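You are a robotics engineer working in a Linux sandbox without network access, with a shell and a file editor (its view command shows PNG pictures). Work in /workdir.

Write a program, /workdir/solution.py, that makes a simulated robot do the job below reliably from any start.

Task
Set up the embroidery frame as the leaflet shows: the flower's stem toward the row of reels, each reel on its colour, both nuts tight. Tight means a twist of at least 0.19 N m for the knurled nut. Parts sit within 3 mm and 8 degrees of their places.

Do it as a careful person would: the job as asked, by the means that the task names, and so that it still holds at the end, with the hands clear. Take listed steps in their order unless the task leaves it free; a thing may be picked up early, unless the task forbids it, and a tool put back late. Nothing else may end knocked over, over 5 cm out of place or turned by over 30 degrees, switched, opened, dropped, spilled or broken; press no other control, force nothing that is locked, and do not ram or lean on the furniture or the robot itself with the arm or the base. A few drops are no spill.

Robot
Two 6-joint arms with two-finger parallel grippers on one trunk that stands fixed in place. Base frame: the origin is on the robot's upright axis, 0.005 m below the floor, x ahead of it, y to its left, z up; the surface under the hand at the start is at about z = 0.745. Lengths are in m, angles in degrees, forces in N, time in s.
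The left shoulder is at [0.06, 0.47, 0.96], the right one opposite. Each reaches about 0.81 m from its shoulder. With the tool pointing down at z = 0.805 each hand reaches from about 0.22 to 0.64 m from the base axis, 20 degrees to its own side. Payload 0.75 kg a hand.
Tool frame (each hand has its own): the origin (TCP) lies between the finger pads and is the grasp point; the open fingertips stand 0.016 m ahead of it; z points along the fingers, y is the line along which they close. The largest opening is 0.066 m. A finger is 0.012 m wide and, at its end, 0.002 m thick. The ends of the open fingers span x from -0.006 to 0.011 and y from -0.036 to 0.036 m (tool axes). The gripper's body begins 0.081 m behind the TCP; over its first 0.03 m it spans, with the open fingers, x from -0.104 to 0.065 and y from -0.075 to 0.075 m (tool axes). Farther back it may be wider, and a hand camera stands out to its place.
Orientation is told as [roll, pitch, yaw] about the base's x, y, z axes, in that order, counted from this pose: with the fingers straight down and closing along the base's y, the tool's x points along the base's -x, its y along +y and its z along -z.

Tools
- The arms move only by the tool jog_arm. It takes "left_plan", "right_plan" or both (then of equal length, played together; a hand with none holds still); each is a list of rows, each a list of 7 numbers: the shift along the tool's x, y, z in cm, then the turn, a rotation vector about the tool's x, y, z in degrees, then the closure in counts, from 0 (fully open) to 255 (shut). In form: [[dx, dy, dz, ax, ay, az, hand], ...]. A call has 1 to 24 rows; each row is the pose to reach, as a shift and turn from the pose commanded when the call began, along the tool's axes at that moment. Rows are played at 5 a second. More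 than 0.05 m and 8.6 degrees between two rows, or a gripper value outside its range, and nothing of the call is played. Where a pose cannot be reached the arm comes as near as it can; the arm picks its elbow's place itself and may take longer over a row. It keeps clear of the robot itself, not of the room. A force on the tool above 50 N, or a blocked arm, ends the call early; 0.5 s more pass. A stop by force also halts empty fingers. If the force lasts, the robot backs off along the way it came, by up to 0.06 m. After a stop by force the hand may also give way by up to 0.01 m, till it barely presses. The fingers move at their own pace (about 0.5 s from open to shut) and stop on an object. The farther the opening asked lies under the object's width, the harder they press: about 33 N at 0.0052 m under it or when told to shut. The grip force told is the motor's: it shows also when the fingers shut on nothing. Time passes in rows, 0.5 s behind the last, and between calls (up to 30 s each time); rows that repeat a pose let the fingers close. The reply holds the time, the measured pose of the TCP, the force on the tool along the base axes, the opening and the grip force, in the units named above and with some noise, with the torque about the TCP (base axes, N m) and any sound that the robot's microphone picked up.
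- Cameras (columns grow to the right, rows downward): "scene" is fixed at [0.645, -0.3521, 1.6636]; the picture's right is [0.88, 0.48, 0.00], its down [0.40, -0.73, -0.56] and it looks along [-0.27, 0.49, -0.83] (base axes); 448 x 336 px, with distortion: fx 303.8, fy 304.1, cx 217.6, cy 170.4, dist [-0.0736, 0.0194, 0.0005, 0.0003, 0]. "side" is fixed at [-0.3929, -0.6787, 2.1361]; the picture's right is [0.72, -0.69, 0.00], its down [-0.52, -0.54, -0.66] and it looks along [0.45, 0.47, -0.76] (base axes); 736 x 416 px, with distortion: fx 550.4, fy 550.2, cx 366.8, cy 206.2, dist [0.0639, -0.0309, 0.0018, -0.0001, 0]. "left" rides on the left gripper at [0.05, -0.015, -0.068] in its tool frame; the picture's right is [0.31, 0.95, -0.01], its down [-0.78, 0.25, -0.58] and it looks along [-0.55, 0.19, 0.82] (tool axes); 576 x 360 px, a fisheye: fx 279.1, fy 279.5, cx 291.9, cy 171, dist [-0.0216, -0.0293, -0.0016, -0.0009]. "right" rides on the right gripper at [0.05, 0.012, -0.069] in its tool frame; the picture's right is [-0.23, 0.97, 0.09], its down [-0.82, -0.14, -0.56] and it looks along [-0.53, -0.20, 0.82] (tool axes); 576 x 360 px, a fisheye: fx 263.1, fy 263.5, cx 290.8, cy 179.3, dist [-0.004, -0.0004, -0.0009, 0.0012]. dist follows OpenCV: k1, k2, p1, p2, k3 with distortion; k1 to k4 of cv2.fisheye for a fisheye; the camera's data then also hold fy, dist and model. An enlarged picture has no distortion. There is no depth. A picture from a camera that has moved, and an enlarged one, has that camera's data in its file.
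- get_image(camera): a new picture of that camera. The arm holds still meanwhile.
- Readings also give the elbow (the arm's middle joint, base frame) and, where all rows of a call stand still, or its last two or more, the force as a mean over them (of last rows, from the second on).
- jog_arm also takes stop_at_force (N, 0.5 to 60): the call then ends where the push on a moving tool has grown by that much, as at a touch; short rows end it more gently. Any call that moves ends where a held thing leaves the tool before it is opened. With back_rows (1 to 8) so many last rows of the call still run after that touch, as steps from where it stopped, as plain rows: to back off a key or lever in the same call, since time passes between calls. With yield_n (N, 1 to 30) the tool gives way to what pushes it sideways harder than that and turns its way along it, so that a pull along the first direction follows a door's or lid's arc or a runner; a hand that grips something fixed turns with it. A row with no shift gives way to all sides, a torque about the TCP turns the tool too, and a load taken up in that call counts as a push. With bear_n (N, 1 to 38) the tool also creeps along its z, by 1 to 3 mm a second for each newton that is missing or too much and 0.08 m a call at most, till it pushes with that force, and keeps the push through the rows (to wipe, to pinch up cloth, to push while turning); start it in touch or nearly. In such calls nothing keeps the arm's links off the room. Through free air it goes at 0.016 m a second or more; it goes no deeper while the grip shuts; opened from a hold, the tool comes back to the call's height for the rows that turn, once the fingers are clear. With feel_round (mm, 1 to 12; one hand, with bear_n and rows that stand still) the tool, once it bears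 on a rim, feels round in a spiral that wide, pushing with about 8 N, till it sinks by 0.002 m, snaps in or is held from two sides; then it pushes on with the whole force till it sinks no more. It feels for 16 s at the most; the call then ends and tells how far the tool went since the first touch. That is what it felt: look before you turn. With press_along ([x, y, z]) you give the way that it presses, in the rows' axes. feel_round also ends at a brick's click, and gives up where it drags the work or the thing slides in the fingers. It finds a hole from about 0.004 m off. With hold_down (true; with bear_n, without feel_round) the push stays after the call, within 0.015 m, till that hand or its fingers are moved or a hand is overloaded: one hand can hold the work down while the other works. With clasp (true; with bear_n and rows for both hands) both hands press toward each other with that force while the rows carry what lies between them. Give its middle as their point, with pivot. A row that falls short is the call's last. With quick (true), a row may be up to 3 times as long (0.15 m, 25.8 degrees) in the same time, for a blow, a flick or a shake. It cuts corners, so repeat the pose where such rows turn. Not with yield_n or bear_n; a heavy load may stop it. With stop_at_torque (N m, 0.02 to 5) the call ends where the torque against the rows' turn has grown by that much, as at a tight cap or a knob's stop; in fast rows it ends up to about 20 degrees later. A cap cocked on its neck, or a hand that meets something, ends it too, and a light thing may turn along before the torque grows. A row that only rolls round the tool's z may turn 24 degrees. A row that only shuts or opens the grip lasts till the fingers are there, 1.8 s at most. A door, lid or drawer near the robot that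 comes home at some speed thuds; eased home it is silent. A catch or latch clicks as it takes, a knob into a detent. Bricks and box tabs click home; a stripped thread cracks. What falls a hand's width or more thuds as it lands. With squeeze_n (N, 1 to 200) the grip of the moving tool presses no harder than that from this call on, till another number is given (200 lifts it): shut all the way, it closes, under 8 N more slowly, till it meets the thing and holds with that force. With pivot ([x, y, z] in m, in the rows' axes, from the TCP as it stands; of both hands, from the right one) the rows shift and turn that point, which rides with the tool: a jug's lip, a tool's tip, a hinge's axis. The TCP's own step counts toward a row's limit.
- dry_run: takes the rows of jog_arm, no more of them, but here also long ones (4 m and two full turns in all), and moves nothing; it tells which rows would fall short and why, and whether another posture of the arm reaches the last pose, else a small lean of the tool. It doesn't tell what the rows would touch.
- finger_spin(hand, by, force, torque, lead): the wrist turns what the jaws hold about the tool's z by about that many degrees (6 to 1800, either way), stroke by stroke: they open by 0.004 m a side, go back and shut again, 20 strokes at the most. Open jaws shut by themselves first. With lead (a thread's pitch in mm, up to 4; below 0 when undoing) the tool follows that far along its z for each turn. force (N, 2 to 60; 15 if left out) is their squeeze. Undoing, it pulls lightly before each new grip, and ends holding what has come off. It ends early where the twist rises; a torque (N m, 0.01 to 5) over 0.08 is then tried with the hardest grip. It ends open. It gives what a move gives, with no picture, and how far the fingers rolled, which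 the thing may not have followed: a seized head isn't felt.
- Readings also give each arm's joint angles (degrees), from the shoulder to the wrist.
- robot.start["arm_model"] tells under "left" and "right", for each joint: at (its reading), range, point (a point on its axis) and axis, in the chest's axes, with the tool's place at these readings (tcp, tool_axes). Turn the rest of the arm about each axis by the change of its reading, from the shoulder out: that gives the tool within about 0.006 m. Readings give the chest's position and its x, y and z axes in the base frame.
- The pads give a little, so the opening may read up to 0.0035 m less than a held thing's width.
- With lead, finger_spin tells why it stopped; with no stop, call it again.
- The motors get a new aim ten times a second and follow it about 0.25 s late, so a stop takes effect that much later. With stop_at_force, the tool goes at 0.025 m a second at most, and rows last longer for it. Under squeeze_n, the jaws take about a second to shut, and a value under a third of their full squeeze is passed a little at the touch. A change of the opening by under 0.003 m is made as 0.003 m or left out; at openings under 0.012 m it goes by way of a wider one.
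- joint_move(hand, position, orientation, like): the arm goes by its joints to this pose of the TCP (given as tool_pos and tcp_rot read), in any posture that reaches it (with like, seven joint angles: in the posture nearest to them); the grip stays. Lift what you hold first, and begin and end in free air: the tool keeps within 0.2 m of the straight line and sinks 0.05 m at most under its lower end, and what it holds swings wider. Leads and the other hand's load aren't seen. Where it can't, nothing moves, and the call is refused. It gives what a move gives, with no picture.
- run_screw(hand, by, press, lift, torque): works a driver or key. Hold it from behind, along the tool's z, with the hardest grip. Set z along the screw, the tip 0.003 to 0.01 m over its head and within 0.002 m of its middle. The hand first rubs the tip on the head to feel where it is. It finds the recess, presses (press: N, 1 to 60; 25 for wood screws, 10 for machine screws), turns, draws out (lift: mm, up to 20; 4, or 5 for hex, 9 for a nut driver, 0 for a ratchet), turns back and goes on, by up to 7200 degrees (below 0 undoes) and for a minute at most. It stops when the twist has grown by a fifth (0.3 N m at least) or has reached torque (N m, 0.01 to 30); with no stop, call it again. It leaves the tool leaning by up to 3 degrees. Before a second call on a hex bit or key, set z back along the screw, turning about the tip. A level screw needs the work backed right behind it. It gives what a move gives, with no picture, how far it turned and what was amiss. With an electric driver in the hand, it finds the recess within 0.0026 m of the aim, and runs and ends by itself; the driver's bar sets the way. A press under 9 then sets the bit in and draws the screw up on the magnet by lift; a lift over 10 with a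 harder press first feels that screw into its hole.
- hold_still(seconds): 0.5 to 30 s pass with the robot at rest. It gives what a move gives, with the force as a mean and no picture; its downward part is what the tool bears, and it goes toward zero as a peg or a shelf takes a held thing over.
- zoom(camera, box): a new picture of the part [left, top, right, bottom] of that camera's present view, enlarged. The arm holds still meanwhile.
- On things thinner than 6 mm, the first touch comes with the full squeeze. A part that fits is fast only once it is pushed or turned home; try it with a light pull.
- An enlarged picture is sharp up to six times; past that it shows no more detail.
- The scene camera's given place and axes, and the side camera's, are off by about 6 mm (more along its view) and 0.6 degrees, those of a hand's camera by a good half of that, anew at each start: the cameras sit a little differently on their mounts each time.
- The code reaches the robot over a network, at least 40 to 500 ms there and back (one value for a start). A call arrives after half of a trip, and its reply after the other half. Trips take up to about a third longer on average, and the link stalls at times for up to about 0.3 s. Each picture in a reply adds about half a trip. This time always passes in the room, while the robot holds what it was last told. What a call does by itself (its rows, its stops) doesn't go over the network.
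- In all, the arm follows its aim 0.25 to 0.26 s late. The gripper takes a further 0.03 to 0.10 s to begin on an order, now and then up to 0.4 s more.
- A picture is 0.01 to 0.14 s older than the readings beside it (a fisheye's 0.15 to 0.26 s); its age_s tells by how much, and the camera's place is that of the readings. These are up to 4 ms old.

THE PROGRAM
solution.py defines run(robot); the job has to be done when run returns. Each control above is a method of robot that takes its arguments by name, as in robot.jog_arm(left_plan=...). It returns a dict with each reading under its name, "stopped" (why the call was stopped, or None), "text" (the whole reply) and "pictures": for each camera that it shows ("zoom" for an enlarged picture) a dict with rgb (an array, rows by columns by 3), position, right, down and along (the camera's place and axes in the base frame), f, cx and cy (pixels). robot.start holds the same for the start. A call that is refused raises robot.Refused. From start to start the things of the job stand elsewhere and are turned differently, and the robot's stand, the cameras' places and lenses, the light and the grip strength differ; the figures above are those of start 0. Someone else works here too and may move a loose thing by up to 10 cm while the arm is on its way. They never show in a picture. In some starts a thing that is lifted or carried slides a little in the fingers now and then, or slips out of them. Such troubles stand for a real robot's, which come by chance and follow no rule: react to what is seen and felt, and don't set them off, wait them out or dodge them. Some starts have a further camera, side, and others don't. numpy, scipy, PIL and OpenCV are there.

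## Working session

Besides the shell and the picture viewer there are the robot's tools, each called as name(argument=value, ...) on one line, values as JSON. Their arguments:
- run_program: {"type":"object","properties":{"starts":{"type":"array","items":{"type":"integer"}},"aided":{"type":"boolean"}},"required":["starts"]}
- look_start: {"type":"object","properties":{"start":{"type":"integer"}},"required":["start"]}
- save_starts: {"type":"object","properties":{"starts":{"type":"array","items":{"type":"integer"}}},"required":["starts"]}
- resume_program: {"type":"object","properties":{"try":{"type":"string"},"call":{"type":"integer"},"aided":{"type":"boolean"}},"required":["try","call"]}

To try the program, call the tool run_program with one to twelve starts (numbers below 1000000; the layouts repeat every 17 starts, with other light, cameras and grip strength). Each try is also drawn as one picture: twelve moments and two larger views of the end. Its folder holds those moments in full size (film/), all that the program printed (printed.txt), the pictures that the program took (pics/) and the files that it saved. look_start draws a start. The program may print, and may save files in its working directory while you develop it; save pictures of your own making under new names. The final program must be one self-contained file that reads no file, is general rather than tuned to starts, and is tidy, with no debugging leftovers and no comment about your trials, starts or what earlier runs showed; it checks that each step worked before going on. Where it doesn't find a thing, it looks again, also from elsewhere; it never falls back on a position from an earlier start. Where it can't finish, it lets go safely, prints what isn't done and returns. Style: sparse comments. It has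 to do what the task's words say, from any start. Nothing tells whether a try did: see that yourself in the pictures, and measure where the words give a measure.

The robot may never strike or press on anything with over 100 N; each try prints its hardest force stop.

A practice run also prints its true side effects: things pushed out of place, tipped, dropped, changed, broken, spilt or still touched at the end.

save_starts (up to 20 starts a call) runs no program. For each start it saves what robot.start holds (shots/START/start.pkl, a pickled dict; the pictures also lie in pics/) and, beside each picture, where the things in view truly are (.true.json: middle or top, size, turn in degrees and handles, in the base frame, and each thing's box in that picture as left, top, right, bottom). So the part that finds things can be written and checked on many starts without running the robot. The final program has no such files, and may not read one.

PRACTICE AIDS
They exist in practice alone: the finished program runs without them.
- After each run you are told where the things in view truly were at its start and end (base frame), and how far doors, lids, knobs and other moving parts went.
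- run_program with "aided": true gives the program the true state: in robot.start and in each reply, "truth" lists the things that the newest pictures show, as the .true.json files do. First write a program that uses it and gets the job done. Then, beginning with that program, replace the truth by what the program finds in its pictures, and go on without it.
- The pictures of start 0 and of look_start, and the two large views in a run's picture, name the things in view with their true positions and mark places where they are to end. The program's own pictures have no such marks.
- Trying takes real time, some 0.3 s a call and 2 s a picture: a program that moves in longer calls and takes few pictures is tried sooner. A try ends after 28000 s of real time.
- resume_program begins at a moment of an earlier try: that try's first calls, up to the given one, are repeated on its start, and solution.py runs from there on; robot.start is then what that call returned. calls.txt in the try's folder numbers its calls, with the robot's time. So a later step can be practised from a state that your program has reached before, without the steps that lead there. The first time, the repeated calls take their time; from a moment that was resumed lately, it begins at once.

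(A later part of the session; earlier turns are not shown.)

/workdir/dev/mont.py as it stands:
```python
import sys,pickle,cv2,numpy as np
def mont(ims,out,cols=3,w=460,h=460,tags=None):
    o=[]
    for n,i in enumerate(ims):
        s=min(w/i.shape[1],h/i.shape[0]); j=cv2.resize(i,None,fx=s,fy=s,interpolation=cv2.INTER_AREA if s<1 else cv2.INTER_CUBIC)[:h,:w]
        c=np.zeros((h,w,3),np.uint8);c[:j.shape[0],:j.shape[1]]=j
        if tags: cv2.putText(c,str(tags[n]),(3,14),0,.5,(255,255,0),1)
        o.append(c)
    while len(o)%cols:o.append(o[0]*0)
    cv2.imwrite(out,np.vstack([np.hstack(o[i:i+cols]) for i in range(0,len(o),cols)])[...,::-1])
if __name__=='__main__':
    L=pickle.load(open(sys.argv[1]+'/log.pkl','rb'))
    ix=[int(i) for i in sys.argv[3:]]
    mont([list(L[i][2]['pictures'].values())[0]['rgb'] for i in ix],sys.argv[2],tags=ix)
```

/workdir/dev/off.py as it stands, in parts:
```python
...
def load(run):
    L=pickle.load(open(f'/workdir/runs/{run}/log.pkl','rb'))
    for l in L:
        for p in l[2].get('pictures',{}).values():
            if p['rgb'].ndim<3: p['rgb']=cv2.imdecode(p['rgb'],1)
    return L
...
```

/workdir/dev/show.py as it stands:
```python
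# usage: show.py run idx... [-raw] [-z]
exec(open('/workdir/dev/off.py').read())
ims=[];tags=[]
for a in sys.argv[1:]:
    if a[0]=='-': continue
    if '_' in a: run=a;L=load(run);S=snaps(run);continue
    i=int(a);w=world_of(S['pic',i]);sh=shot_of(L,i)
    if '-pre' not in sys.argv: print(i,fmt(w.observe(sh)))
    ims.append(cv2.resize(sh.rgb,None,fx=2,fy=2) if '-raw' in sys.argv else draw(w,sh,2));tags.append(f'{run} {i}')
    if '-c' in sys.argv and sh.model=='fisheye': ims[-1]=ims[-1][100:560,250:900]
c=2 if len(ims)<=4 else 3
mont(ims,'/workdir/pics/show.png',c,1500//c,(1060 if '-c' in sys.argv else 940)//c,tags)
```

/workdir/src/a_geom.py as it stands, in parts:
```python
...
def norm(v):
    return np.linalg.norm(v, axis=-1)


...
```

```bash
cd /workdir && awk -F'[][ ]' '$2>=138 && $2<=160' runs/021_start105/dbg.txt | grep -v TEXT | cut -c1-200; echo; awk -F'[][ ]' '$2>=495 && $2<=516' runs/021_start102/dbg.txt | grep -v TEXT | cut -c1-200
```

```text
[138 276s]     moved right 1 miss [ 0.5 -0.1  2.4  0.1 -0.1  0.1] F [9.4, 14.8, -2.6]
[139 278s]   grip right 55.0 -> 55.0 0.1
[140 280s]     moved right 8 miss [ 0.1  0.3  0.6  0.2 -0.   0. ] F [0.1, -0.2, -6.3]
[141 280s]   see right  base:0.75/278 ring:0.69/56 hoop:0.89/80 cush:0.64/44 yell:0.69/15 post:0.77/7 righ:0.98/46
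[141 280s] placed cushion err [ 1.2  0.1 -1.2] tilt 0.1/0 [-0.  -0.1 -0.6 -0.   0.1  0. ]
[141 280s] seat error [ 0.  -0.1 -0.6 -0.1  0.1  0. ] True
[141 280s] === MARK advance post
[141 280s] carry post right cost 0.0 tilt -0 False [0.29, 0.0, 0.734]
[142 285s]     moved right 4 miss [-0.2  0.4  0.1  0.   0.   0.2] F [0.2, -1.5, -6.7]
[143 290s]     moved right 21 miss [-0.2 -0.9 -0.1  0.1 -0.1  0.1] F [2.5, 0.7, 3.8]
[144 292s]   grip right 38.6 -> 39.0 0.1
[145 292s]   see right  post:0.78/61 post:0.83/44 nut:0.73/23 righ:0.97/44
[146 293s]     moved right 2 miss [-0.5  0.1 -0.1 -0.1  0.2  0.1] F [1.8, 0.5, 4.3]
[147 295s]     moved right 4 miss [-0.9  0.  -0.2  0.  -0.1 -0. ] F [2.5, 1.1, 3.9]
[147 295s]     nudge [ 0.9 -0.  -0.7 -0.   0.1  0. ]
[148 296s]     moved right 1 miss [-1.1  0.1 -0.1 -0.   0.3 -0.1] F [-2.7, -0.4, 3.1]
[149 298s]   grip right 0.0 -> 25.0 33.0
[150 300s]     moved right 6 miss [ 0.4  0.   0.6 -0.  -0.   0.1] F [0.0, 0.4, -7.2]
[151 300s]   see right  post:0.90/74 post:0.78/44 nut:0.81/22 righ:0.98/30 | post err [2.1 0.1 0.4] tilt 0.5/0 doubt 0.97
[152 302s]     moved right 7 miss [ 0.4  0.1  0.1 -0.  -0.   0.1] F [-0.4, -0.3, -7.2]
[154 309s]     moved right 25 miss [ 0.1 -0.6 -0.1 -0.1  0.1  0. ] F [0.4, 1.8, 3.9]
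[155 309s]   see right  base:0.68/270 crad:0.76/207 ring:0.54/2 cush:0.54/11 pink:0.81/37 gree:0.81/43 post:0.81/81 righ:0.95/30 | post err [ 1.4 -0.9 -0.1] tilt 0.2/0 doubt 0.39
[156 312s]     moved right 6 miss [ 0.  -0.1  1.  -0.1  0.   0.1] F [0.5, 2.0, 6.0]
[157 314s]   grip right 37.2 -> 37.0 0.0
[158 316s]     moved right 8 miss [ 0.9  0.1  0.5  0.2 -0.3  0.1] F [-0.2, -0.3, -7.2]
[159 316s] TIPPED frame post [0.284, 0.013, 0.747] 90
[159 316s]   see right  base:0.72/326 crad:0.83/243 ring:0.48/11 hoop:0.51/9 cush:0.52/15 pink:0.84/34 gree:0.70/44 yell:0.66/22 post:0.18/55 righ:0.88/44
[159 316s] MISSED ['post']
[159 316s] RETRIEVE post False post err [  6.5 -15.3  11.8] tilt 0.0/90
[159 316s] TROUBLE the post is not where it was put
[160 319s]     moved right 4 miss [-0.1 -0.2  1.   0.1 -0.   0.1] F [0.4, -0.7, -6.5]

[495 1000s]     moved left 45 miss [-1.  -1.  -0.4 -0.  -0.1 -0.1] F [-6.8, 17.1, 3.7]
[496 1001s]   grip left 36.5 -> 35.6 0.1
[497 1001s]   see left  nut:0.81/50 left:0.89/47
[498 1002s]     moved left 2 miss [-0.5 -0.2  0.  -0.1 -0.1 -0.1] F [0.6, -1.9, 2.7]
[499 1004s]     moved left 3 miss [ 1.1  0.9 -0.6 -0.1 -0.1  0. ] F [-7.5, 16.9, 5.2]
[499 1004s]     nudge [-1.1 -0.8 -0.4  0.   0.1 -0. ]
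[500 1005s]     moved left 1 miss [ 0.8 -0.   0.8 -0.1  0.1 -0.1] F [-0.8, 2.7, -2.0]
[500 1005s]     nudge [-0.6 -0.4 -1.1  0.1 -0.1 -0.1]
[501 1006s]     moved left 1 miss [ 0.5 -0.4  0.8 -0.2 -0.1 -0.2] F [4.7, -10.2, -1.9]
[501 1006s]     nudge [-0.3  0.1 -1.5 -0.1  0.5 -0.1]
[502 1008s]     moved left 1 miss [ 0.5  0.2  0.  -0.2 -0.1  0.2] F [2.5, -5.0, 2.6]
[503 1009s]   grip left 0.0 -> 22.8 32.7
[504 1011s] STOPPED jog_arm stopped in row 7 (left hand): the held thing left the tool
[504 1011s] TROUBLE the left arm was stopped in row 7 (left hand): the held thing left the tool; the commanded pose is now the measured one
[505 1013s]   grip left 12.0 -> 12.0 0.0
[506 1015s]     moved left 7 miss [ 1.1  1.1 -5.6  0.6 -0.3  0.2] F [0.9, 0.4, -6.1]
[509 1025s]     moved left 33 miss [ 0.9 -0.2  0.5  0.1 -0.2  0.3] F [8.0, 0.8, 3.4]
[510 1026s]   grip left 66.0 -> 66.0 0.1
[511 1031s]     moved right 20 miss [ 3.1 -3.1 -2.  -0.2  0.2  0.1] F [-3.7, -7.0, -1.7]
[512 1031s]   see right  base:0.72/123 crad:0.54/50 ring:0.72/92 hoop:0.56/37 cush:0.15/14 pink:0.74/20 gree:0.18/11 yell:0.00/4 post:0.74/11 nut:0.73/4 nut:0.24/21 righ:0.81/35
[512 1031s]   found nut nut err [-0.1  0.6  0. ] tilt 0.0/0
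[512 1031s] === MARK advance nut
[512 1031s] carry nut left cost 2.2 tilt 40 True [0.499, 0.104, 0.851]
[513 1037s]     moved right 19 miss [ 2.5  2.  -2.9 -0.1  0.7  0.6] F [7.0, -1.1, 2.8]
[515 1046s]     moved left 39 miss [ 0.5 -0.4 -1.   0.3  0.  -0.2] F [-7.1, 15.3, 3.8]
[516 1048s]   grip left 36.5 -> 36.0 0.0
```

```bash
cd /workdir && export OMP_NUM_THREADS=1 OPENBLAS_NUM_THREADS=1 && python3 dev/show.py 021_start105 155 159 && cat > /tmp/t.py <<'EOF'
exec(open('/workdir/dev/off.py').read())
L=load('021_start105')
for i in range(154,160):
    r=L[i][2];print(i,L[i][0],r.get('right_tool_pos'),r.get('right_tcp_rot'),r.get('right_joint angles'),[(t['name'],t['centre'],t['tilt'],t['foot_top_z']) for t in r.get('truth',[]) if 'post' in t['name']])
for i in (156,158): print(np.array(L[i][1]['right_plan']))
EOF
python3 /tmp/t.py
```

```text
155 base:0.68/275 cradle:0.75/209 ring:0.54/2 cushion:0.61/19 pink:0.82/37 green:0.81/43 post:0.75/87 right:0.80/94
159 base:0.72/336 cradle:0.83/243 ring:0.48/11 hoop:0.48/9 cushion:0.56/20 pink:0.84/34 green:0.69/44 yellow:0.66/22 post:0.18/55 right:0.81/113
154 jog_arm [0.2912, -0.0017, 0.8078] [0.0, 1.2, 88.5] [63.9, 44.6, 0.0, 69.8, -0.6, 66.7, -24.3] [('frame post', [0.289, -0.002, 0.779], 0, [0.753, 0.805]), ('frame post', [0.634, -0.282, 0.759], 0, [0.733, 0.784])]
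155 get_image None None None [('frame post', [0.289, -0.002, 0.779], 0, [0.753, 0.805]), ('frame post', [0.634, -0.282, 0.759], 0, [0.733, 0.784])]
156 jog_arm [0.2912, -0.0012, 0.7877] [0.0, 1.2, 88.6] [63.9, 46.6, 0.0, 70.3, -0.6, 64.3, -24.5] [('frame post', [0.29, -0.002, 0.759], 0, [0.733, 0.785]), ('frame post', [0.634, -0.282, 0.759], 0, [0.733, 0.784])]
157 jog_arm [0.2921, -0.0013, 0.7882] [-0.1, 1.2, 88.6] [63.9, 46.6, 0.0, 70.2, -0.7, 64.3, -24.5] [('frame post', [0.285, -0.002, 0.759], 1, [0.733, 0.785]), ('frame post', [0.634, -0.282, 0.759], 0, [0.733, 0.784])]
158 jog_arm [0.2931, -0.0014, 0.8387] [-0.4, 1.0, 88.6] [63.9, 42.0, 0.0, 68.4, -0.9, 70.4, -24.5] [('frame post', [0.284, 0.013, 0.747], 90, [0.729, 0.764]), ('frame post', [0.634, -0.282, 0.759], 0, [0.733, 0.784])]
159 get_image None None None [('frame post', [0.284, 0.013, 0.747], 90, [0.729, 0.764]), ('frame post', [0.634, -0.282, 0.759], 0, [0.733, 0.784])]
[[  0.12  -0.18   0.36   0.04   0.12   0.29 255.  ]
 [  0.1   -0.18   0.71   0.04   0.09   0.29 255.  ]
 [  0.09  -0.18   1.06   0.05   0.06   0.29 255.  ]
 [  0.07  -0.18   1.41   0.05   0.04   0.29 255.  ]
 [  0.06  -0.17   1.76   0.05   0.01   0.29 255.  ]
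 [  0.04  -0.17   2.11   0.06  -0.01   0.28 255.  ]
 [  0.04  -0.17   2.11   0.06  -0.01   0.28 255.  ]]
[[ -0.79  -0.51  -3.47   1.27  -2.44  -0.07 111.27]
 [ -0.75  -0.5   -4.09   1.27  -2.44  -0.06 111.27]
 [ -0.71  -0.49  -4.71   1.28  -2.43  -0.04 111.27]
 [ -0.67  -0.48  -5.34   1.28  -2.43  -0.03 111.27]
 [ -0.63  -0.47  -5.96   1.29  -2.42  -0.01 111.27]
 [ -0.59  -0.46  -6.58   1.29  -2.42   0.   111.27]
 [ -0.55  -0.46  -7.21   1.29  -2.41   0.02 111.27]
 [ -0.51  -0.45  -7.83   1.3   -2.41   0.03 111.27]
 [ -0.51  -0.45  -7.83   1.3   -2.41   0.03 111.27]]
```

View /workdir/pics/show.png

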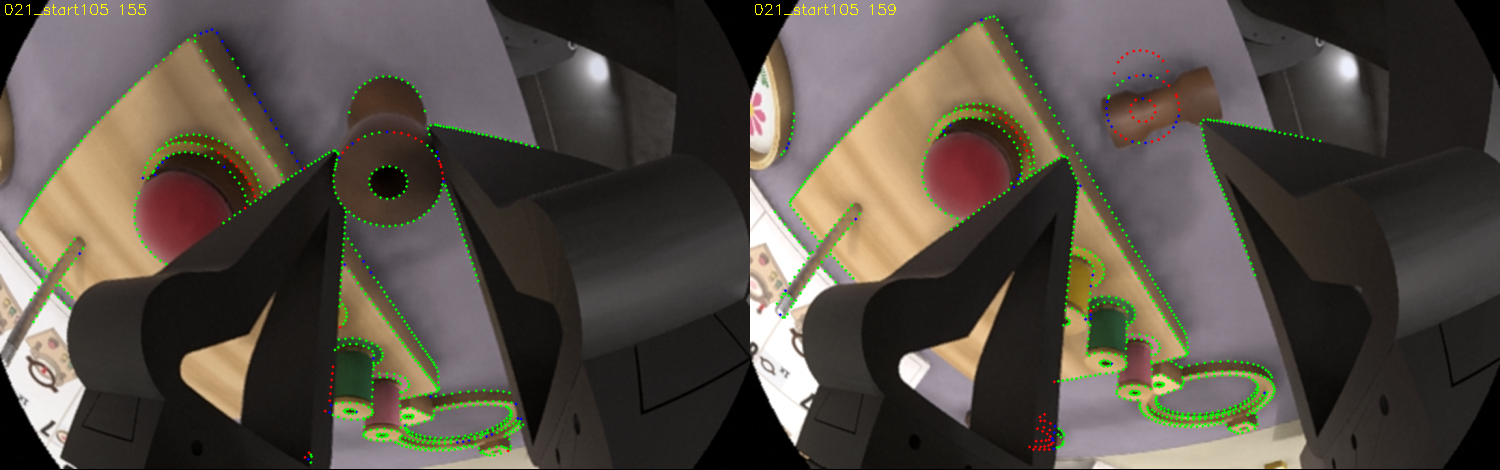

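```bash
cd /workdir && export OMP_NUM_THREADS=1 OPENBLAS_NUM_THREADS=1 && cat > dev/relz.py <<'EOF'
# how far parts move when the fingers open, and in the lift after it
import pickle,os,sys,numpy as np,collections
NAMES={'frame post':'post','hoop cradle':'cradle','hooped flower embroidery':'hoop','clamp ring':'ring','yellow floss reel':'reel','green floss reel':'reel','pink floss reel':'reel','pincushion':'cushion','knurled nut':'nut'}
N=collections.Counter();Wd=collections.defaultdict(list)
for run in sorted(os.listdir('/workdir/runs')):
    if not run.startswith(tuple(sys.argv[1:])): continue
    L=pickle.load(open(f'/workdir/runs/{run}/log.pkl','rb'));shut={}
    for i,(n,k,r) in enumerate(L):
        for h in ('left','right'):
            if n=='jog_arm' and h+'_plan' in k:
                c=k[h+'_plan'][0][6]
                if shut.get(h) and c<255 and i+1<len(L):
                    p=np.array(r[h+'_tool_pos'])
                    ts=[t for t in L[i-1][2].get('truth',[]) if t['name'] in NAMES and (NAMES[t['name']] in('cradle','ring','hoop'))==(shut[h]<.018)]
                    if ts:
                        t=min(ts,key=lambda t:np.linalg.norm(t['centre']-p))
                        f=lambda j:min((u for u in L[j][2]['truth'] if u['name']==t['name']),key=lambda u:np.linalg.norm(np.subtract(u['centre'],t['centre'])),default=t)
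                        a,b=f(i),f(i+1);d=lambda u,v:np.round(np.subtract(u['centre'],v['centre'])*1000)
                        table=t['foot_top_z'][0]<.755;N[NAMES[t['name']],table]+=1;Wd[NAMES[t['name']]].append(shut[h]-min(t['size'][:2]))
                        if np.linalg.norm(d(a,t))>2.1 or np.linalg.norm(d(b,a))>2.1 or abs(b['tilt']-t['tilt'])>3: print(run,i,t['name'],table,d(a,t),d(b,a),t['tilt'],a['tilt'],b['tilt'],shut[h],t['size'])
                shut[h]=r[h+'_gripper_width'] if c==255 else None
print(N);print({k:np.round(np.quantile(v,[0,.1,.5,.9])*1000,1) for k,v in Wd.items()})
EOF
python3 dev/relz.py 016 017 018 019 020 021
```

```text
016_start12 258 frame post False [-1.  0. -4.] [0. 0. 0.] 1 0 0 0.0254 [0.027, 0.027, 0.052]
016_start12 314 hoop cradle False [ 1. -2.  0.] [0. 0. 0.] 6 6 6 0.0073 [0.219, 0.153, 0.021]
020_start15 248 hoop cradle False [ 0.  0. -1.] [0. 0. 0.] 4 0 0 0.0072 [0.218, 0.152, 0.021]
020_start8 304 hoop cradle False [0. 0. 0.] [ 0.  0. -1.] 4 4 0 0.0074 [0.224, 0.156, 0.021]
021_start105 157 frame post True [-5.  0.  0.] [ -1.  15. -12.] 0 1 90 0.0252 [0.027, 0.027, 0.051]
021_start105 293 frame post True [6. 0. 0.] [-1.  0.  0.] 0 0 0 0.0253 [0.027, 0.027, 0.051]
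021_start105 382 frame post False [-2.  0. -1.] [0. 0. 0.] 0 0 0 0.0253 [0.027, 0.027, 0.051]
021_start111 314 clamp ring False [ 0.  0. -3.] [0. 0. 0.] 1 0 0 0.0124 [0.196, 0.137, 0.009]
021_start112 277 hoop cradle False [0. 0. 0.] [ 1.  0. -1.] 4 4 0 0.0075 [0.206, 0.144, 0.02]
Counter({('nut', False): 414, ('reel', False): 110, ('post', False): 58, ('cushion', False): 37, ('cradle', False): 32, ('reel', True): 29, ('ring', False): 26, ('hoop', False): 21, ('post', True): 15, ('nut', True): 12, ('hoop', True): 5, ('cushion', True): 3, ('cradle', True): 1})
{'reel': array([-1.2, -1. , -0.4,  0.2]), 'cushion': array([-2.8, -2.7, -2.1, -1.8]), 'post': array([-2. , -1.9, -1.5, -1.1]), 'cradle': array([-151.6, -149.7, -145.7, -130.9]), 'hoop': array([-131.4, -130.4, -126.5, -114.4]), 'ring': array([-144.1, -143.8, -138.3, -125.1]), 'nut': array([-2.2, -2. , -1.6, -1.1])}
```

```bash
cd /workdir && grep "carry" runs/021_start105/dbg.txt | head -12; cat > solution.py <<'EOF'
import numpy as np
def run(robot):
    def post(r): 
        t=min((t for t in r['truth'] if 'post' in t['name']),key=lambda t:np.linalg.norm(np.subtract(t['centre'],r['right_tool_pos'])));return t['centre'],t['tilt'],t['yaw']
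    def go(c,n=2,dz=0,az=0,**k): return robot.jog_arm(right_plan=[[0,0,dz,0,0,az,c]]*n,**k)
    robot.get_image(camera='right')
    for sq in (6,10,15,22,200):
        for az in (0,4,4,-8):
            go(110,az=az)
            r=go(255,8,squeeze_n=sq);a=post(r);w=r['right_gripper_width'],r['right_gripper_force']
            r=go(110);b=post(r);print(sq,w,np.round(np.subtract(b[0],a[0])*1000),b[1:])
EOF
```

```text
[32 80s] carry pink left cost 0.2 tilt -0 True [0.343, 0.185, 0.758]
[55 125s] carry green right cost 1.7 tilt 33 True [0.35, 0.14, 0.758]
[86 181s] carry yellow left cost 0.4 tilt 9 True [0.357, 0.093, 0.758]
[114 234s] carry cushion right cost 0.4 tilt 9 True [0.375, 0.008, 0.758]
[141 280s] carry post right cost 0.0 tilt -0 False [0.29, 0.0, 0.734]
[278 611s] carry post right cost 0.4 tilt 18 False [0.27, 0.03, 0.733]
[352 781s] carry post left cost 0.0 tilt -0 True [0.451, 0.192, 0.758]
[384 834s] carry post right cost 1.3 tilt 33 True [0.479, 0.009, 0.758]
[449 989s] carry post right cost 1.3 tilt 33 True [0.479, 0.009, 0.758]
[538 1205s] carry post right cost 1.3 tilt 33 True [0.479, 0.009, 0.758]
[600 1352s] carry post right cost 1.3 tilt 33 True [0.479, 0.009, 0.758]
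[686 1564s] carry post right cost 1.5 tilt 33 True [0.479, 0.009, 0.758]
```

resume_program(try="021_start105", call=148, aided=true)

```text
start 105: the program ran to its end; ended at 413 s after 61 calls; force stops 0; side effects: the hand isn't clear of hf post0; picture: runs/022_start105/film.png
truly, at the start (base frame, m): hoop frame base middle [0.436, 0.092, 0.792], turned -82.0 degrees; frame post middle [0.454, -0.301, 0.759], turned -130.0 degrees; frame post middle [0.634, -0.282, 0.759], turned -114.0 degrees; hoop cradle middle [0.306, 0.342, 0.744], turned -66.0 degrees; hooped flower embroidery middle [0.57, -0.125, 0.741], turned -47.0 degrees; clamp ring middle [0.598, 0.41, 0.738], turned 45.0 degrees; pink floss reel middle [0.293, -0.003, 0.753], turned -71.0 degrees; green floss reel middle [0.517, -0.309, 0.753], turned 152.0 degrees; yellow floss reel middle [0.312, -0.061, 0.753], turned -66.0 degrees; pincushion middle [0.406, -0.086, 0.752], turned -154.0 degrees; knurled nut middle [0.416, -0.253, 0.741], turned -148.0 degrees; knurled nut middle [0.353, -0.282, 0.741], turned -55.0 degrees; embroidery frame leaflet middle [0.725, 0.024, 0.866], turned -81.0 degrees
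truly, at the end (base frame, m): hoop frame base middle [0.436, 0.092, 0.792], turned -82.0 degrees; frame post middle [0.457, -0.3, 0.759], turned -132.0 degrees; frame post middle [0.634, -0.282, 0.759], turned -114.0 degrees; hoop cradle middle [0.306, 0.342, 0.744], turned -66.0 degrees; hooped flower embroidery middle [0.57, -0.125, 0.741], turned -47.0 degrees; clamp ring middle [0.598, 0.41, 0.738], turned 45.0 degrees; pink floss reel middle [0.345, 0.183, 0.777], turned -3.0 degrees; green floss reel middle [0.351, 0.137, 0.777], turned 116.0 degrees; yellow floss reel middle [0.358, 0.091, 0.777], turned -58.0 degrees; pincushion middle [0.374, 0.005, 0.777], turned -161.0 degrees; knurled nut middle [0.416, -0.253, 0.741], turned -148.0 degrees; knurled nut middle [0.353, -0.282, 0.741], turned -55.0 degrees; grey thread cone middle [0.637, -0.394, 0.791], turned -31.0 degrees; blank card middle [0.501, -0.677, 0.746], turned -72.0 degrees; embroidery frame leaflet middle [0.725, 0.024, 0.866], turned -81.0 degrees; pattern card middle [0.705, -0.633, 0.746], turned -66.0 degrees
6 (0.026, 6.7) [0. 0. 0.] (0, -130.0)
6 (0.0262, 7.1) [0. 0. 0.] (0, -130.0)
6 (0.0262, 6.2) [1. 0. 0.] (0, -130.0)
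6 (0.026, 7.0) [0. 0. 0.] (0, -130.0)
10 (0.026, 8.7) [0. 0. 0.] (0, -130.0)
10 (0.0261, 9.0) [0. 0. 0.] (0, -130.0)
10 (0.0262, 9.6) [0. 0. 0.] (0, -130.0)
10 (0.0258, 9.8) [1. 0. 0.] (0, -131.0)
15 (0.0258, 12.9) [0. 0. 0.] (0, -131.0)
15 (0.026, 13.1) [0. 1. 0.] (0, -131.0)
15 (0.0261, 12.1) [1. 0. 0.] (0, -131.0)
15 (0.0258, 12.5) [1. 1. 0.] (0, -131.0)
22 (0.0256, 18.7) [0. 0. 0.] (0, -131.0)
22 (0.0256, 19.0) [1. 0. 0.] (0, -131.0)
22 (0.026, 19.1) [0. 0. 0.] (0, -131.0)
22 (0.0256, 18.6) [0. 0. 0.] (0, -131.0)
200 (0.0253, 33.0) [0. 0. 0.] (0, -131.0)
200 (0.0253, 32.7) [0. 0. 0.] (0, -131.0)
200 (0.0256, 33.4) [0. 0. 0.] (0, -132.0)
200 (0.0253, 32.9) [0. 0. 0.] (0, -132.0)
```

```bash
cd /workdir && cat > solution.py <<'EOF'
import numpy as np
def run(robot):
    def post(r): 
        t=min((t for t in r['truth'] if 'post' in t['name']),key=lambda t:np.linalg.norm(np.subtract(t['centre'],r['right_tool_pos'])));return t['centre'],t['tilt'],t['yaw']
    def go(c,n=2,dz=0,az=0,**k):
        r=robot.jog_arm(right_plan=[[0,0,dz,0,0,az,c]]*n,**k);print(c,dz,r['right_gripper_width'],post(r));return r
    go(111.27);robot.get_image(camera='right')
    go(111.27);go(90);go(60);robot.get_image(camera='right')
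    for _ in range(4): go(60,dz=-.7)
    robot.get_image(camera='right')
EOF
```

```text
(no output)
```

resume_program(try="021_start105", call=156, aided=true)

```text
start 105: the program ran to its end; ended at 324 s after 11 calls; force stops 0; side effects: the hand isn't clear of hf post0; picture: runs/023_start105/film.png
truly, at the start (base frame, m): hoop frame base middle [0.436, 0.092, 0.792], turned -82.0 degrees; frame post middle [0.454, -0.301, 0.759], turned -130.0 degrees; frame post middle [0.634, -0.282, 0.759], turned -114.0 degrees; hoop cradle middle [0.306, 0.342, 0.744], turned -66.0 degrees; hooped flower embroidery middle [0.57, -0.125, 0.741], turned -47.0 degrees; clamp ring middle [0.598, 0.41, 0.738], turned 45.0 degrees; pink floss reel middle [0.293, -0.003, 0.753], turned -71.0 degrees; green floss reel middle [0.517, -0.309, 0.753], turned 152.0 degrees; yellow floss reel middle [0.312, -0.061, 0.753], turned -66.0 degrees; pincushion middle [0.406, -0.086, 0.752], turned -154.0 degrees; knurled nut middle [0.416, -0.253, 0.741], turned -148.0 degrees; knurled nut middle [0.353, -0.282, 0.741], turned -55.0 degrees; embroidery frame leaflet middle [0.725, 0.024, 0.866], turned -81.0 degrees
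truly, at the end (base frame, m): hoop frame base middle [0.436, 0.092, 0.792], turned -82.0 degrees; frame post middle [0.277, -0.008, 0.759], turned -54.0 degrees; frame post middle [0.634, -0.282, 0.759], turned -114.0 degrees; hoop cradle middle [0.306, 0.342, 0.744], turned -66.0 degrees; hooped flower embroidery middle [0.57, -0.125, 0.741], turned -47.0 degrees; clamp ring middle [0.598, 0.41, 0.738], turned 45.0 degrees; pink floss reel middle [0.345, 0.183, 0.777], turned -3.0 degrees; green floss reel middle [0.351, 0.137, 0.777], turned 116.0 degrees; yellow floss reel middle [0.358, 0.091, 0.777], turned -58.0 degrees; pincushion middle [0.374, 0.005, 0.777], turned -161.0 degrees; knurled nut middle [0.416, -0.253, 0.741], turned -148.0 degrees; knurled nut middle [0.353, -0.282, 0.741], turned -55.0 degrees; embroidery frame leaflet middle [0.725, 0.024, 0.866], turned -81.0 degrees
111.27 0 0.037 ([0.285, -0.002, 0.759], 1, -55.0)
111.27 0 0.037 ([0.285, -0.002, 0.759], 1, -55.0)
90 0 0.043 ([0.282, -0.002, 0.759], 1, -55.0)
60 0 0.0501 ([0.279, -0.002, 0.759], 1, -55.0)
60 -0.7 0.0499 ([0.278, -0.003, 0.759], 1, -55.0)
60 -0.7 0.0501 ([0.276, -0.005, 0.759], 2, -55.0)
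60 -0.7 0.0503 ([0.274, -0.008, 0.76], 4, -55.0)
60 -0.7 0.0501 ([0.277, -0.008, 0.759], 0, -54.0)
```

```bash
cd /workdir && wc -l src/*.py && cat src/a_geom.py src/b_solids.py src/c_shapes.py
```

```text
  193 src/a_geom.py
  125 src/b_solids.py
   72 src/c_shapes.py
   81 src/d_track.py
  313 src/e_world.py
  185 src/f_find.py
  193 src/g_arm.py
  232 src/h_plan.py
  128 src/i_scout.py
  337 src/j_job.py
 1859 total
"""Assembles the embroidery frame: reels, pincushion, posts, cradle, hoop, clamp ring, nuts.

Solid models of the parts and fingers are fitted to the edges in every picture. One Kalman
filter holds the parts' poses together with the errors of the arms and cameras.
"""
import collections
import contextlib
import functools
import itertools

import cv2
import numpy as np
from scipy.spatial.transform import Rotation

DEG = np.pi / 180
MM = 1e-3
HANDS = ('left', 'right')
UP = np.array([0., 0., 1.])
DOWN = np.diag([-1., 1., -1.])


# ---------------------------------------------------------------- geometry

def rot_z(a):
    c, s = np.cos(a), np.sin(a)
    return np.array([[c, -s, 0], [s, c, 0], [0, 0, 1.]])


def rot_y(a):
    c, s = np.cos(a), np.sin(a)
    return np.array([[c, 0, s], [0, 1., 0], [-s, 0, c]])


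def rot(vector):
    return cv2.Rodrigues(np.array(vector, float))[0]


def rotvec(R):
    return Rotation.from_matrix(R).as_rotvec()


def pose(p=(0, 0, 0), R=None):
    T = np.eye(4)
    T[:3, 3] = p
    if R is not None:
        T[:3, :3] = R
    return T


def twist(v):
    return pose(v[:3], rot(v[3:]))


def inverse(T):
    return pose(-T[:3, :3].T @ T[:3, 3], T[:3, :3].T)


def apply(T, points):
    return np.asarray(points, float) @ T[:3, :3].T + T[:3, 3]


def raised(T, height):
    return pose(UP * height) @ T


def turned(T, point, angle):
    """A pose turned about the upright through a point."""
    return pose(point, rot_z(angle)) @ pose(-point) @ T


def heading(T):
    return np.arctan2(T[1, 0], T[0, 0])


def lean(T):
    return np.arccos(np.clip(T[2, 2], -1, 1))


def wrap(a, period=2 * np.pi):
    return (a + period / 2) % period - period / 2


def norm(v):
    return np.linalg.norm(v, axis=-1)


def unit(v):
    return v / (norm(v)[..., None] + 1e-12)


def lattice(low, high, step):
    return np.stack(np.meshgrid(*(np.arange(a, b, step) for a, b in zip(low, high))), -1).astype(float)


def circle(radius, count):
    a = np.arange(count) * 2 * np.pi / count
    return radius * np.c_[np.cos(a), np.sin(a)]


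def level(points, z):
    return np.concatenate([points, np.full_like(points[..., :1], z)], -1)


# ---------------------------------------------------------------- kinematics

SHOULDER = {'left': np.array([.06, .47, .96]), 'right': np.array([.06, -.47, .96])}
UPPER_ARM = np.array([.06, 0, .3])
FOREARM, HAND_LENGTH = .2997, .1998


def chain(hand, q):
    """Points on the six joint axes, the axes, and the tool's pose."""
    R0 = rot_z(q[0])
    R2 = R0 @ rot_y(q[1] + q[2])
    R3 = R2 @ rot_z(q[3])
    R5 = R3 @ rot_y(q[4]) @ rot_z(q[5])
    shoulder = SHOULDER[hand]
    elbow = shoulder + R0 @ rot_y(q[1]) @ UPPER_ARM
    wrist = elbow + R2[:, 2] * FOREARM
    return ((shoulder, shoulder, elbow, wrist, wrist, wrist),
            (UP, R0[:, 1], R0[:, 1], R2[:, 2], R3[:, 1], R5[:, 2]),
            pose(wrist + R5[:, 2] * HAND_LENGTH, R5))


def forward(hand, q):
    return chain(hand, q)[2]


def joints_for(hand, T):
    """Elbow-up joint angles; a pose out of reach gives the stretched arm."""
    w = T[:3, 3] - T[:3, 2] * HAND_LENGTH - SHOULDER[hand]
    a, b, kink = np.hypot(*UPPER_ARM[::2]), FOREARM, np.arctan2(*UPPER_ARM[::2])
    bend = np.arccos(np.clip((w @ w - a * a - b * b) / (2 * a * b), -1, 1))
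    q0 = np.arctan2(w[1], w[0])
    q1 = np.arctan2(np.hypot(w[0], w[1]), w[2]) - np.arctan2(b * np.sin(bend), a + b * np.cos(bend)) - kink
    q2 = bend + kink
    M = (rot_z(q0) @ rot_y(q1 + q2)).T @ T[:3, :3]
    return np.array([q0, q1, q2, np.arctan2(M[1, 2], M[0, 2]), np.arccos(np.clip(M[2, 2], -1, 1)),
                     np.arctan2(M[2, 1], -M[2, 0])])


# ---------------------------------------------------------------- pictures

class Shot:
    def __init__(self, camera, data):
        self.camera = camera
        self.rgb = np.ascontiguousarray(data['rgb'])
        self.soft = cv2.GaussianBlur(self.rgb.astype(np.float32), (0, 0), .7)
        self.size = np.array(self.rgb.shape[1::-1])
        self.focal = np.array([data['f'], data.get('fy', data['f'])], float)
        self.centre = np.array([data['cx'], data['cy']], float)
        self.model, self.dist = data.get('model'), data.get('dist')
        u, _, vt = np.linalg.svd(np.array([data['right'], data['down'], data['along']], float).T)
        self.told = pose(data['position'], u @ vt)

    def project(self, P):
        k = self.dist
        if self.model == 'fisheye':
            r = np.hypot(P[..., 0], P[..., 1]) + 1e-12
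            t = np.arctan2(r, P[..., 2])
            t2 = np.minimum(t, 1.15) ** 2
            u = P[..., :2] * (t * (1 + t2 * (k[0] + t2 * (k[1] + t2 * (k[2] + t2 * k[3])))) / r)[..., None]
        else:
            u = P[..., :2] / np.maximum(P[..., 2:], 1e-3)
            if self.model:
                r2 = np.minimum((u * u).sum(-1, keepdims=True), 1.3)
                u = u * (1 + r2 * (k[0] + r2 * k[1]))
        return u * self.focal + self.centre

    def rays(self, pixels):
        u = (np.asarray(pixels, float) - self.centre) / self.focal
        seen = norm(u)[..., None] + 1e-12
        r, k = seen, self.dist
        if self.model:
            for _ in range(8):
                r2 = np.minimum(r * r, 1.3)
                high = r2 * (k[2] + r2 * k[3]) if self.model == 'fisheye' else 0
                r = seen / (1 + r2 * (k[0] + r2 * (k[1] + high)))
        t = r if self.model == 'fisheye' else np.arctan(r)
        return np.concatenate([u / seen * np.sin(t), np.cos(t)], -1)

    def shows(self, P, margin=3):
        u = self.project(P)
        inside = (u > margin).all(-1) & (u < self.size - 1 - margin).all(-1) & (P[..., 2] > 0)
        if self.model == 'fisheye':
            inside &= norm(u - self.size / 2) < self.size[0] / 2 - 12 - margin
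        return inside

    def sample(self, pixels):
        return cv2.remap(self.soft, np.clip(pixels, -9, 3000).astype(np.float32), None, cv2.INTER_LINEAR,
                         borderMode=cv2.BORDER_REPLICATE)


# ---------------------------------------------------------------- solids

class Tube:
    """An upright cylinder, hollow if it has a bore. Sizes are given in mm."""

    def __init__(self, radius, z0, z1, top, side=None, bore=0, at=(0, 0), edges='tsb'):
        self.radius, self.bore, self.z0, self.z1 = radius * MM, bore * MM, z0 * MM, z1 * MM
        self.at, self.kinds = np.array(at) * MM, edges
        self.colours = np.array([np.multiply(top, .52) if side is None else side, top], float)
        self.middle = np.append(self.at, (self.z0 + self.z1) / 2)
        self.reach = np.hypot(self.radius, (self.z1 - self.z0) / 2)

    def _crossings(self, eye, d, radius):
        o = eye[:2] - self.at
        a, b = (d[:, :2] ** 2).sum(1) + 1e-12, d[:, :2] @ o
        square = b * b - a * (o @ o - radius * radius)
        root = np.sqrt(np.abs(square)) * np.sign(square)
        return (-b - root) / a, (-b + root) / a

    def hit(self, eye, d):
        dz = np.where(np.abs(d[:, 2]) < 1e-9, 1e-9, d[:, 2])
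        ta, tb = (self.z1 - eye[2]) / dz, (self.z0 - eye[2]) / dz
        lid = np.minimum(ta, tb)
        enter, leave = self._crossings(eye, d, self.radius)
        enter, leave = np.maximum(enter, lid), np.minimum(leave, np.maximum(ta, tb))
        if self.bore:
            near, far = self._crossings(eye, d, self.bore)
            enter = np.where((near < enter) & (enter < far), far, enter)
        return np.where((enter < leave) & (enter > 0), enter, np.inf), enter == lid

    def edges(self, eye, spacing):
        for radius in filter(None, (self.radius, self.bore)):
            for kind, z in (('t', self.z1), ('b', self.z0)):
                if kind in self.kinds:
                    a = np.linspace(0, 2 * np.pi, int(np.clip(2 * np.pi * radius / spacing, 10, 110)), endpoint=False)
                    c, s = np.cos(a), np.sin(a)
                    yield np.c_[self.at + radius * np.c_[c, s], z + 0 * a], np.c_[-s, c, 0 * a]
        o = eye[:2] - self.at
        if 's' in self.kinds and norm(o) > 1.3 * self.radius:
            n = int(np.clip((self.z1 - self.z0) * norm(o) / norm(eye - self.middle) / spacing, 1, 30))
            z = self.z0 + (np.arange(n) + .5) / n * (self.z1 - self.z0)
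            for sign in (-1, 1):
                a = np.arctan2(o[1], o[0]) + sign * np.arccos(self.radius / norm(o))
                rim = self.at + self.radius * np.array([np.cos(a), np.sin(a)])
                yield np.c_[np.tile(rim, (n, 1)), z], np.tile(UP, (n, 1))

    def distance(self, P):
        r = norm(P[..., :2] - self.at)
        aside = np.maximum(r - self.radius, self.bore - r) if self.bore else r - self.radius
        return np.maximum(aside, np.maximum(P[..., 2] - self.z1, self.z0 - P[..., 2]))

    def skin(self, spacing):
        rim = self.at + circle(self.radius, int(2 * np.pi * self.radius / spacing) + 3)
        return np.vstack([level(rim, self.z0), level(rim, self.z1)])


class Dome(Tube):
    """The spheroid within a cylinder; its side colour is the sheen at its outline."""

    def _rounded(self, eye):
        axes = np.array([self.radius, self.radius, (self.z1 - self.z0) / 2])
        return axes, (eye - self.middle) / axes

    def hit(self, eye, d):
        axes, o = self._rounded(eye)
        a, b = ((d / axes) ** 2).sum(1), d / axes @ o
        square = b * b - a * (o @ o - 1)
        return np.where((square > 0) & (b < 0), (-b - np.sqrt(np.abs(square))) / a, np.inf), square > .17 * a

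    def edges(self, eye, spacing):
        axes, o = self._rounded(eye)
        across = np.linalg.svd(o[None])[2][1:]
        ring = circle(1, int(np.clip(2 * np.pi * self.radius / spacing, 10, 110)))
        yield (self.middle + (o / (o @ o) + ring @ across * np.sqrt(abs(1 - 1 / (o @ o)))) * axes,
               unit(ring[:, ::-1] * [-1, 1] @ across * axes))


class Block:
    """The solid between two rectangles (x0, x1, y0, y1, z), in mm."""
    FACES = ((4, 5, 6), (0, 1, 2), (0, 1, 5), (1, 2, 6), (2, 3, 7), (3, 0, 4))
    EDGES = {'t': ((4, 5), (5, 6), (6, 7), (7, 4)), 'b': ((0, 1), (1, 2), (2, 3), (3, 0)),
             's': ((0, 4), (1, 5), (2, 6), (3, 7))}

    def __init__(self, low, high, top, side=None, edges='tsb'):
        self.corners = np.array([(r[i], r[j], r[4]) for r in (low, high)
                                 for i, j in ((0, 2), (1, 2), (1, 3), (0, 3))]) * MM
        self.kinds = edges
        self.colours = np.array([np.multiply(top, .52) if side is None else side, top], float)
        self.middle = self.corners.mean(0)
        self.reach = norm(self.corners - self.middle).max()
        a, b, c = self.corners[np.transpose(self.FACES)]
        normals = unit(np.cross(b - a, c - a) * 1e6)
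        self.normals = normals * np.sign(((a - self.middle) * normals).sum(1))[:, None]
        self.offsets = (self.normals * a).sum(1)

    def hit(self, eye, d):
        slope = d @ self.normals.T + 1e-12
        t = (self.offsets - self.normals @ eye) / slope
        entries = np.where(slope < 0, t, -np.inf)
        enter, leave = entries.max(1), np.where(slope > 0, t, np.inf).min(1)
        return np.where((enter < leave) & (enter > 0), enter, np.inf), entries.argmax(1) == 0

    def edges(self, eye, spacing):
        for kind in self.kinds:
            for i, j in self.EDGES[kind]:
                a, b = self.corners[i], self.corners[j]
                n = int(np.clip(norm(b - a) / spacing, 1, 70))
                yield a + np.outer((np.arange(n) + .5) / n, b - a), np.tile(unit(b - a), (n, 1))

    def distance(self, P):
        return (P @ self.normals.T - self.offsets).max(-1)

    def skin(self, spacing):
        points = self.corners[[[[0, 1], [3, 2]], [[4, 5], [7, 6]]], :]
        for _ in range(3):
            points = np.linspace(*points, int(norm(points[1] - points[0]).max() / spacing) + 2, axis=2)
        outer = np.ones(points.shape[:3], bool)
        outer[1:-1, 1:-1, 1:-1] = False
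        return points[outer]


def box(x0, x1, y0, y1, z0, z1, colour, **more):
    return Block((x0, x1, y0, y1, z0), (x0, x1, y0, y1, z1), colour, **more)


# ---------------------------------------------------------------- the kit, in mm at its nominal size

MAT, WOOD, DARK, SHADED = (140, 125, 160), (213, 170, 125), (116, 82, 68), (60, 40, 34)
BRASS, STEEL, RED, WHITE = (235, 200, 90), (200, 193, 208), (178, 58, 64), (238, 228, 240)
HOLE, BLACK, PETAL, CHROME = (38, 25, 20), (35, 35, 35), (228, 130, 168), (200, 194, 207)
FLOSS = {'pink': (248, 150, 196), 'green': (75, 143, 100), 'yellow': (240, 193, 56)}

BOARD_TOP, PEG_TOP, THREAD_END, ROD_TOP, WELL_TOP = 24, 58, 103.7, 114.8, 31.5
RODS = ((-90, 32.7), (90, 32.7))
PEGS = ((-100, -75.4), (-55, -75.4), (-10, -75.4))
WELL, BLOOM = (75, -71.3), (0, 17)
HEIGHT = dict(base=BOARD_TOP, cushion=36.4, post=50, cradle=20.4, hoop=16, ring=10, nut=15,
              **dict.fromkeys(FLOSS, 38))
RADIUS = dict(cushion=22, post=13, cradle=74, hoop=64, ring=74, nut=13, **dict.fromkeys(FLOSS, 12.2))
LEDGE, RIM = 4, 11
PITCH, LEAD_IN, THREAD = 1.25, 2.5, 12


def base_solids(colours=()):
    solids = [box(-129.7, 129.7, -107.1, 107.1, 3.5, 22.8, WOOD),
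              Tube(27, BOARD_TOP, WELL_TOP - .3, BRASS, side=(125, 85, 30), bore=23, at=WELL)]
    for at in RODS:
        solids += [Tube(3.9, BOARD_TOP, THREAD_END, STEEL, side=(160, 120, 84), at=at, edges='s'),
                   Tube(3.9, THREAD_END, 113.2, STEEL, side=STEEL, at=at)]
    for at, colour in zip(PEGS, colours):
        solids += [spot(17.9, BOARD_TOP + .3, FLOSS[colour], at),
                   Tube(3, BOARD_TOP, PEG_TOP - 2, WOOD, side=(155, 113, 70), at=at, edges='s')]
    return solids


def spot(radius, z, colour=HOLE, at=(0, 0), edges='t'):
    return Tube(radius, z - .1, z + .05, colour, at=at, edges=edges)


def ears(start, height, colour):
    return [solid for side in (-1, 1) for solid in
            (box(side * start, side * 105.7, -13.9, 13.9, 0, height, colour), spot(4.4, height, at=(side * 90, 0)))]


def finger(side):
    cuts = np.array([(-1.6, 8.5, .17, 1.83, 15.7), (-14.3, 15.3, 3.65, 18.1, -20), (-14, 19, 4, 27.5, -41),
                     (-14, 24.8, 4.5, 27, -43.3), (-14, 27.5, 6, 27.3, -49.3), (-14, 17, 10, 32, -70)])
    cuts[:, 2:4] *= side
    return [Block(low, high, BLACK, side=BLACK, edges='ts' if high[4] > 0 else '') for high, low in zip(cuts, cuts[1:])]


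SHAPES = {
    'base': base_solids(),
    'cushion': [Tube(21.8, 0, 20, SHADED, side=SHADED, edges='sb'), Dome(21.2, 5, 36, RED, side=(200, 140, 140))],
    'post': [Tube(13, 40, 50, DARK, edges='ts'), Tube(9.5, 14, 40, DARK, edges=''),
             Tube(13, 0, 14, SHADED, side=SHADED, edges='sb'), spot(4.5, 50)],
    'cradle': [Tube(74, 0, RIM, WOOD, bore=66), Tube(67, 0, LEDGE, WOOD, bore=56.9), *ears(70.4, 20.4, WOOD)],
    'hoop': [Tube(64, 0, 15.6, WOOD, bore=56.8), Tube(58, 0, 1.5, WHITE, edges=''),
             spot(20, 1.6, PETAL, BLOOM, ''), spot(6.1, 1.7, FLOSS['yellow'], BLOOM)],
    'ring': [Tube(74, 0, 10, DARK, bore=59), *ears(68, 10, DARK)],
    'nut': [Tube(12, 14, 15, CHROME, side=(90, 80, 90), edges='t'),
            Tube(12.8, 0, 14, (100, 90, 105), side=(100, 90, 105), edges=''), spot(4.4, 15, (35, 33, 37))],
    'leaflet': [Block((-210, 210, -96.5, -94, 4.5), (-210, 210, 52.8, 55, 266.6), WHITE, side=WHITE)],
    **{name: [Tube(12.4, 35, 38, WOOD, edges='t'), Tube(11.9, 3, 35, colour, edges='s'),
              Tube(12.4, 0, 3, WOOD, edges='b'), spot(3.5, 38)] for name, colour in FLOSS.items()},
}
FINGERS = {side: finger(side) for side in (-1, 1)}
PLATFORM = [box(-300, 180, -600, 600, 770, 850, BLACK)]
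WALL = [box(-900, 900, 100, 200, 0, 900, WHITE)]
BACK = [box(610, 900, -900, 900, 0, 270, WHITE)]
LINKS = ([box(-22, 22, -25, 25, 0, 270, BLACK), box(-25, 85, -50, 50, 260, 330, BLACK),
          box(-60, 60, -60, 60, -100, 50, BLACK)],
         [box(-22, 22, -35, 35, 0, 320, BLACK)],
         [box(-25, 35, -65, 65, -115, -72, BLACK), box(-104, -25, -28, 28, -135, -81, BLACK),
          box(-30, 30, -35, 35, -215, -115, BLACK), box(35, 68, -32, 32, -100, -66, BLACK)])
```

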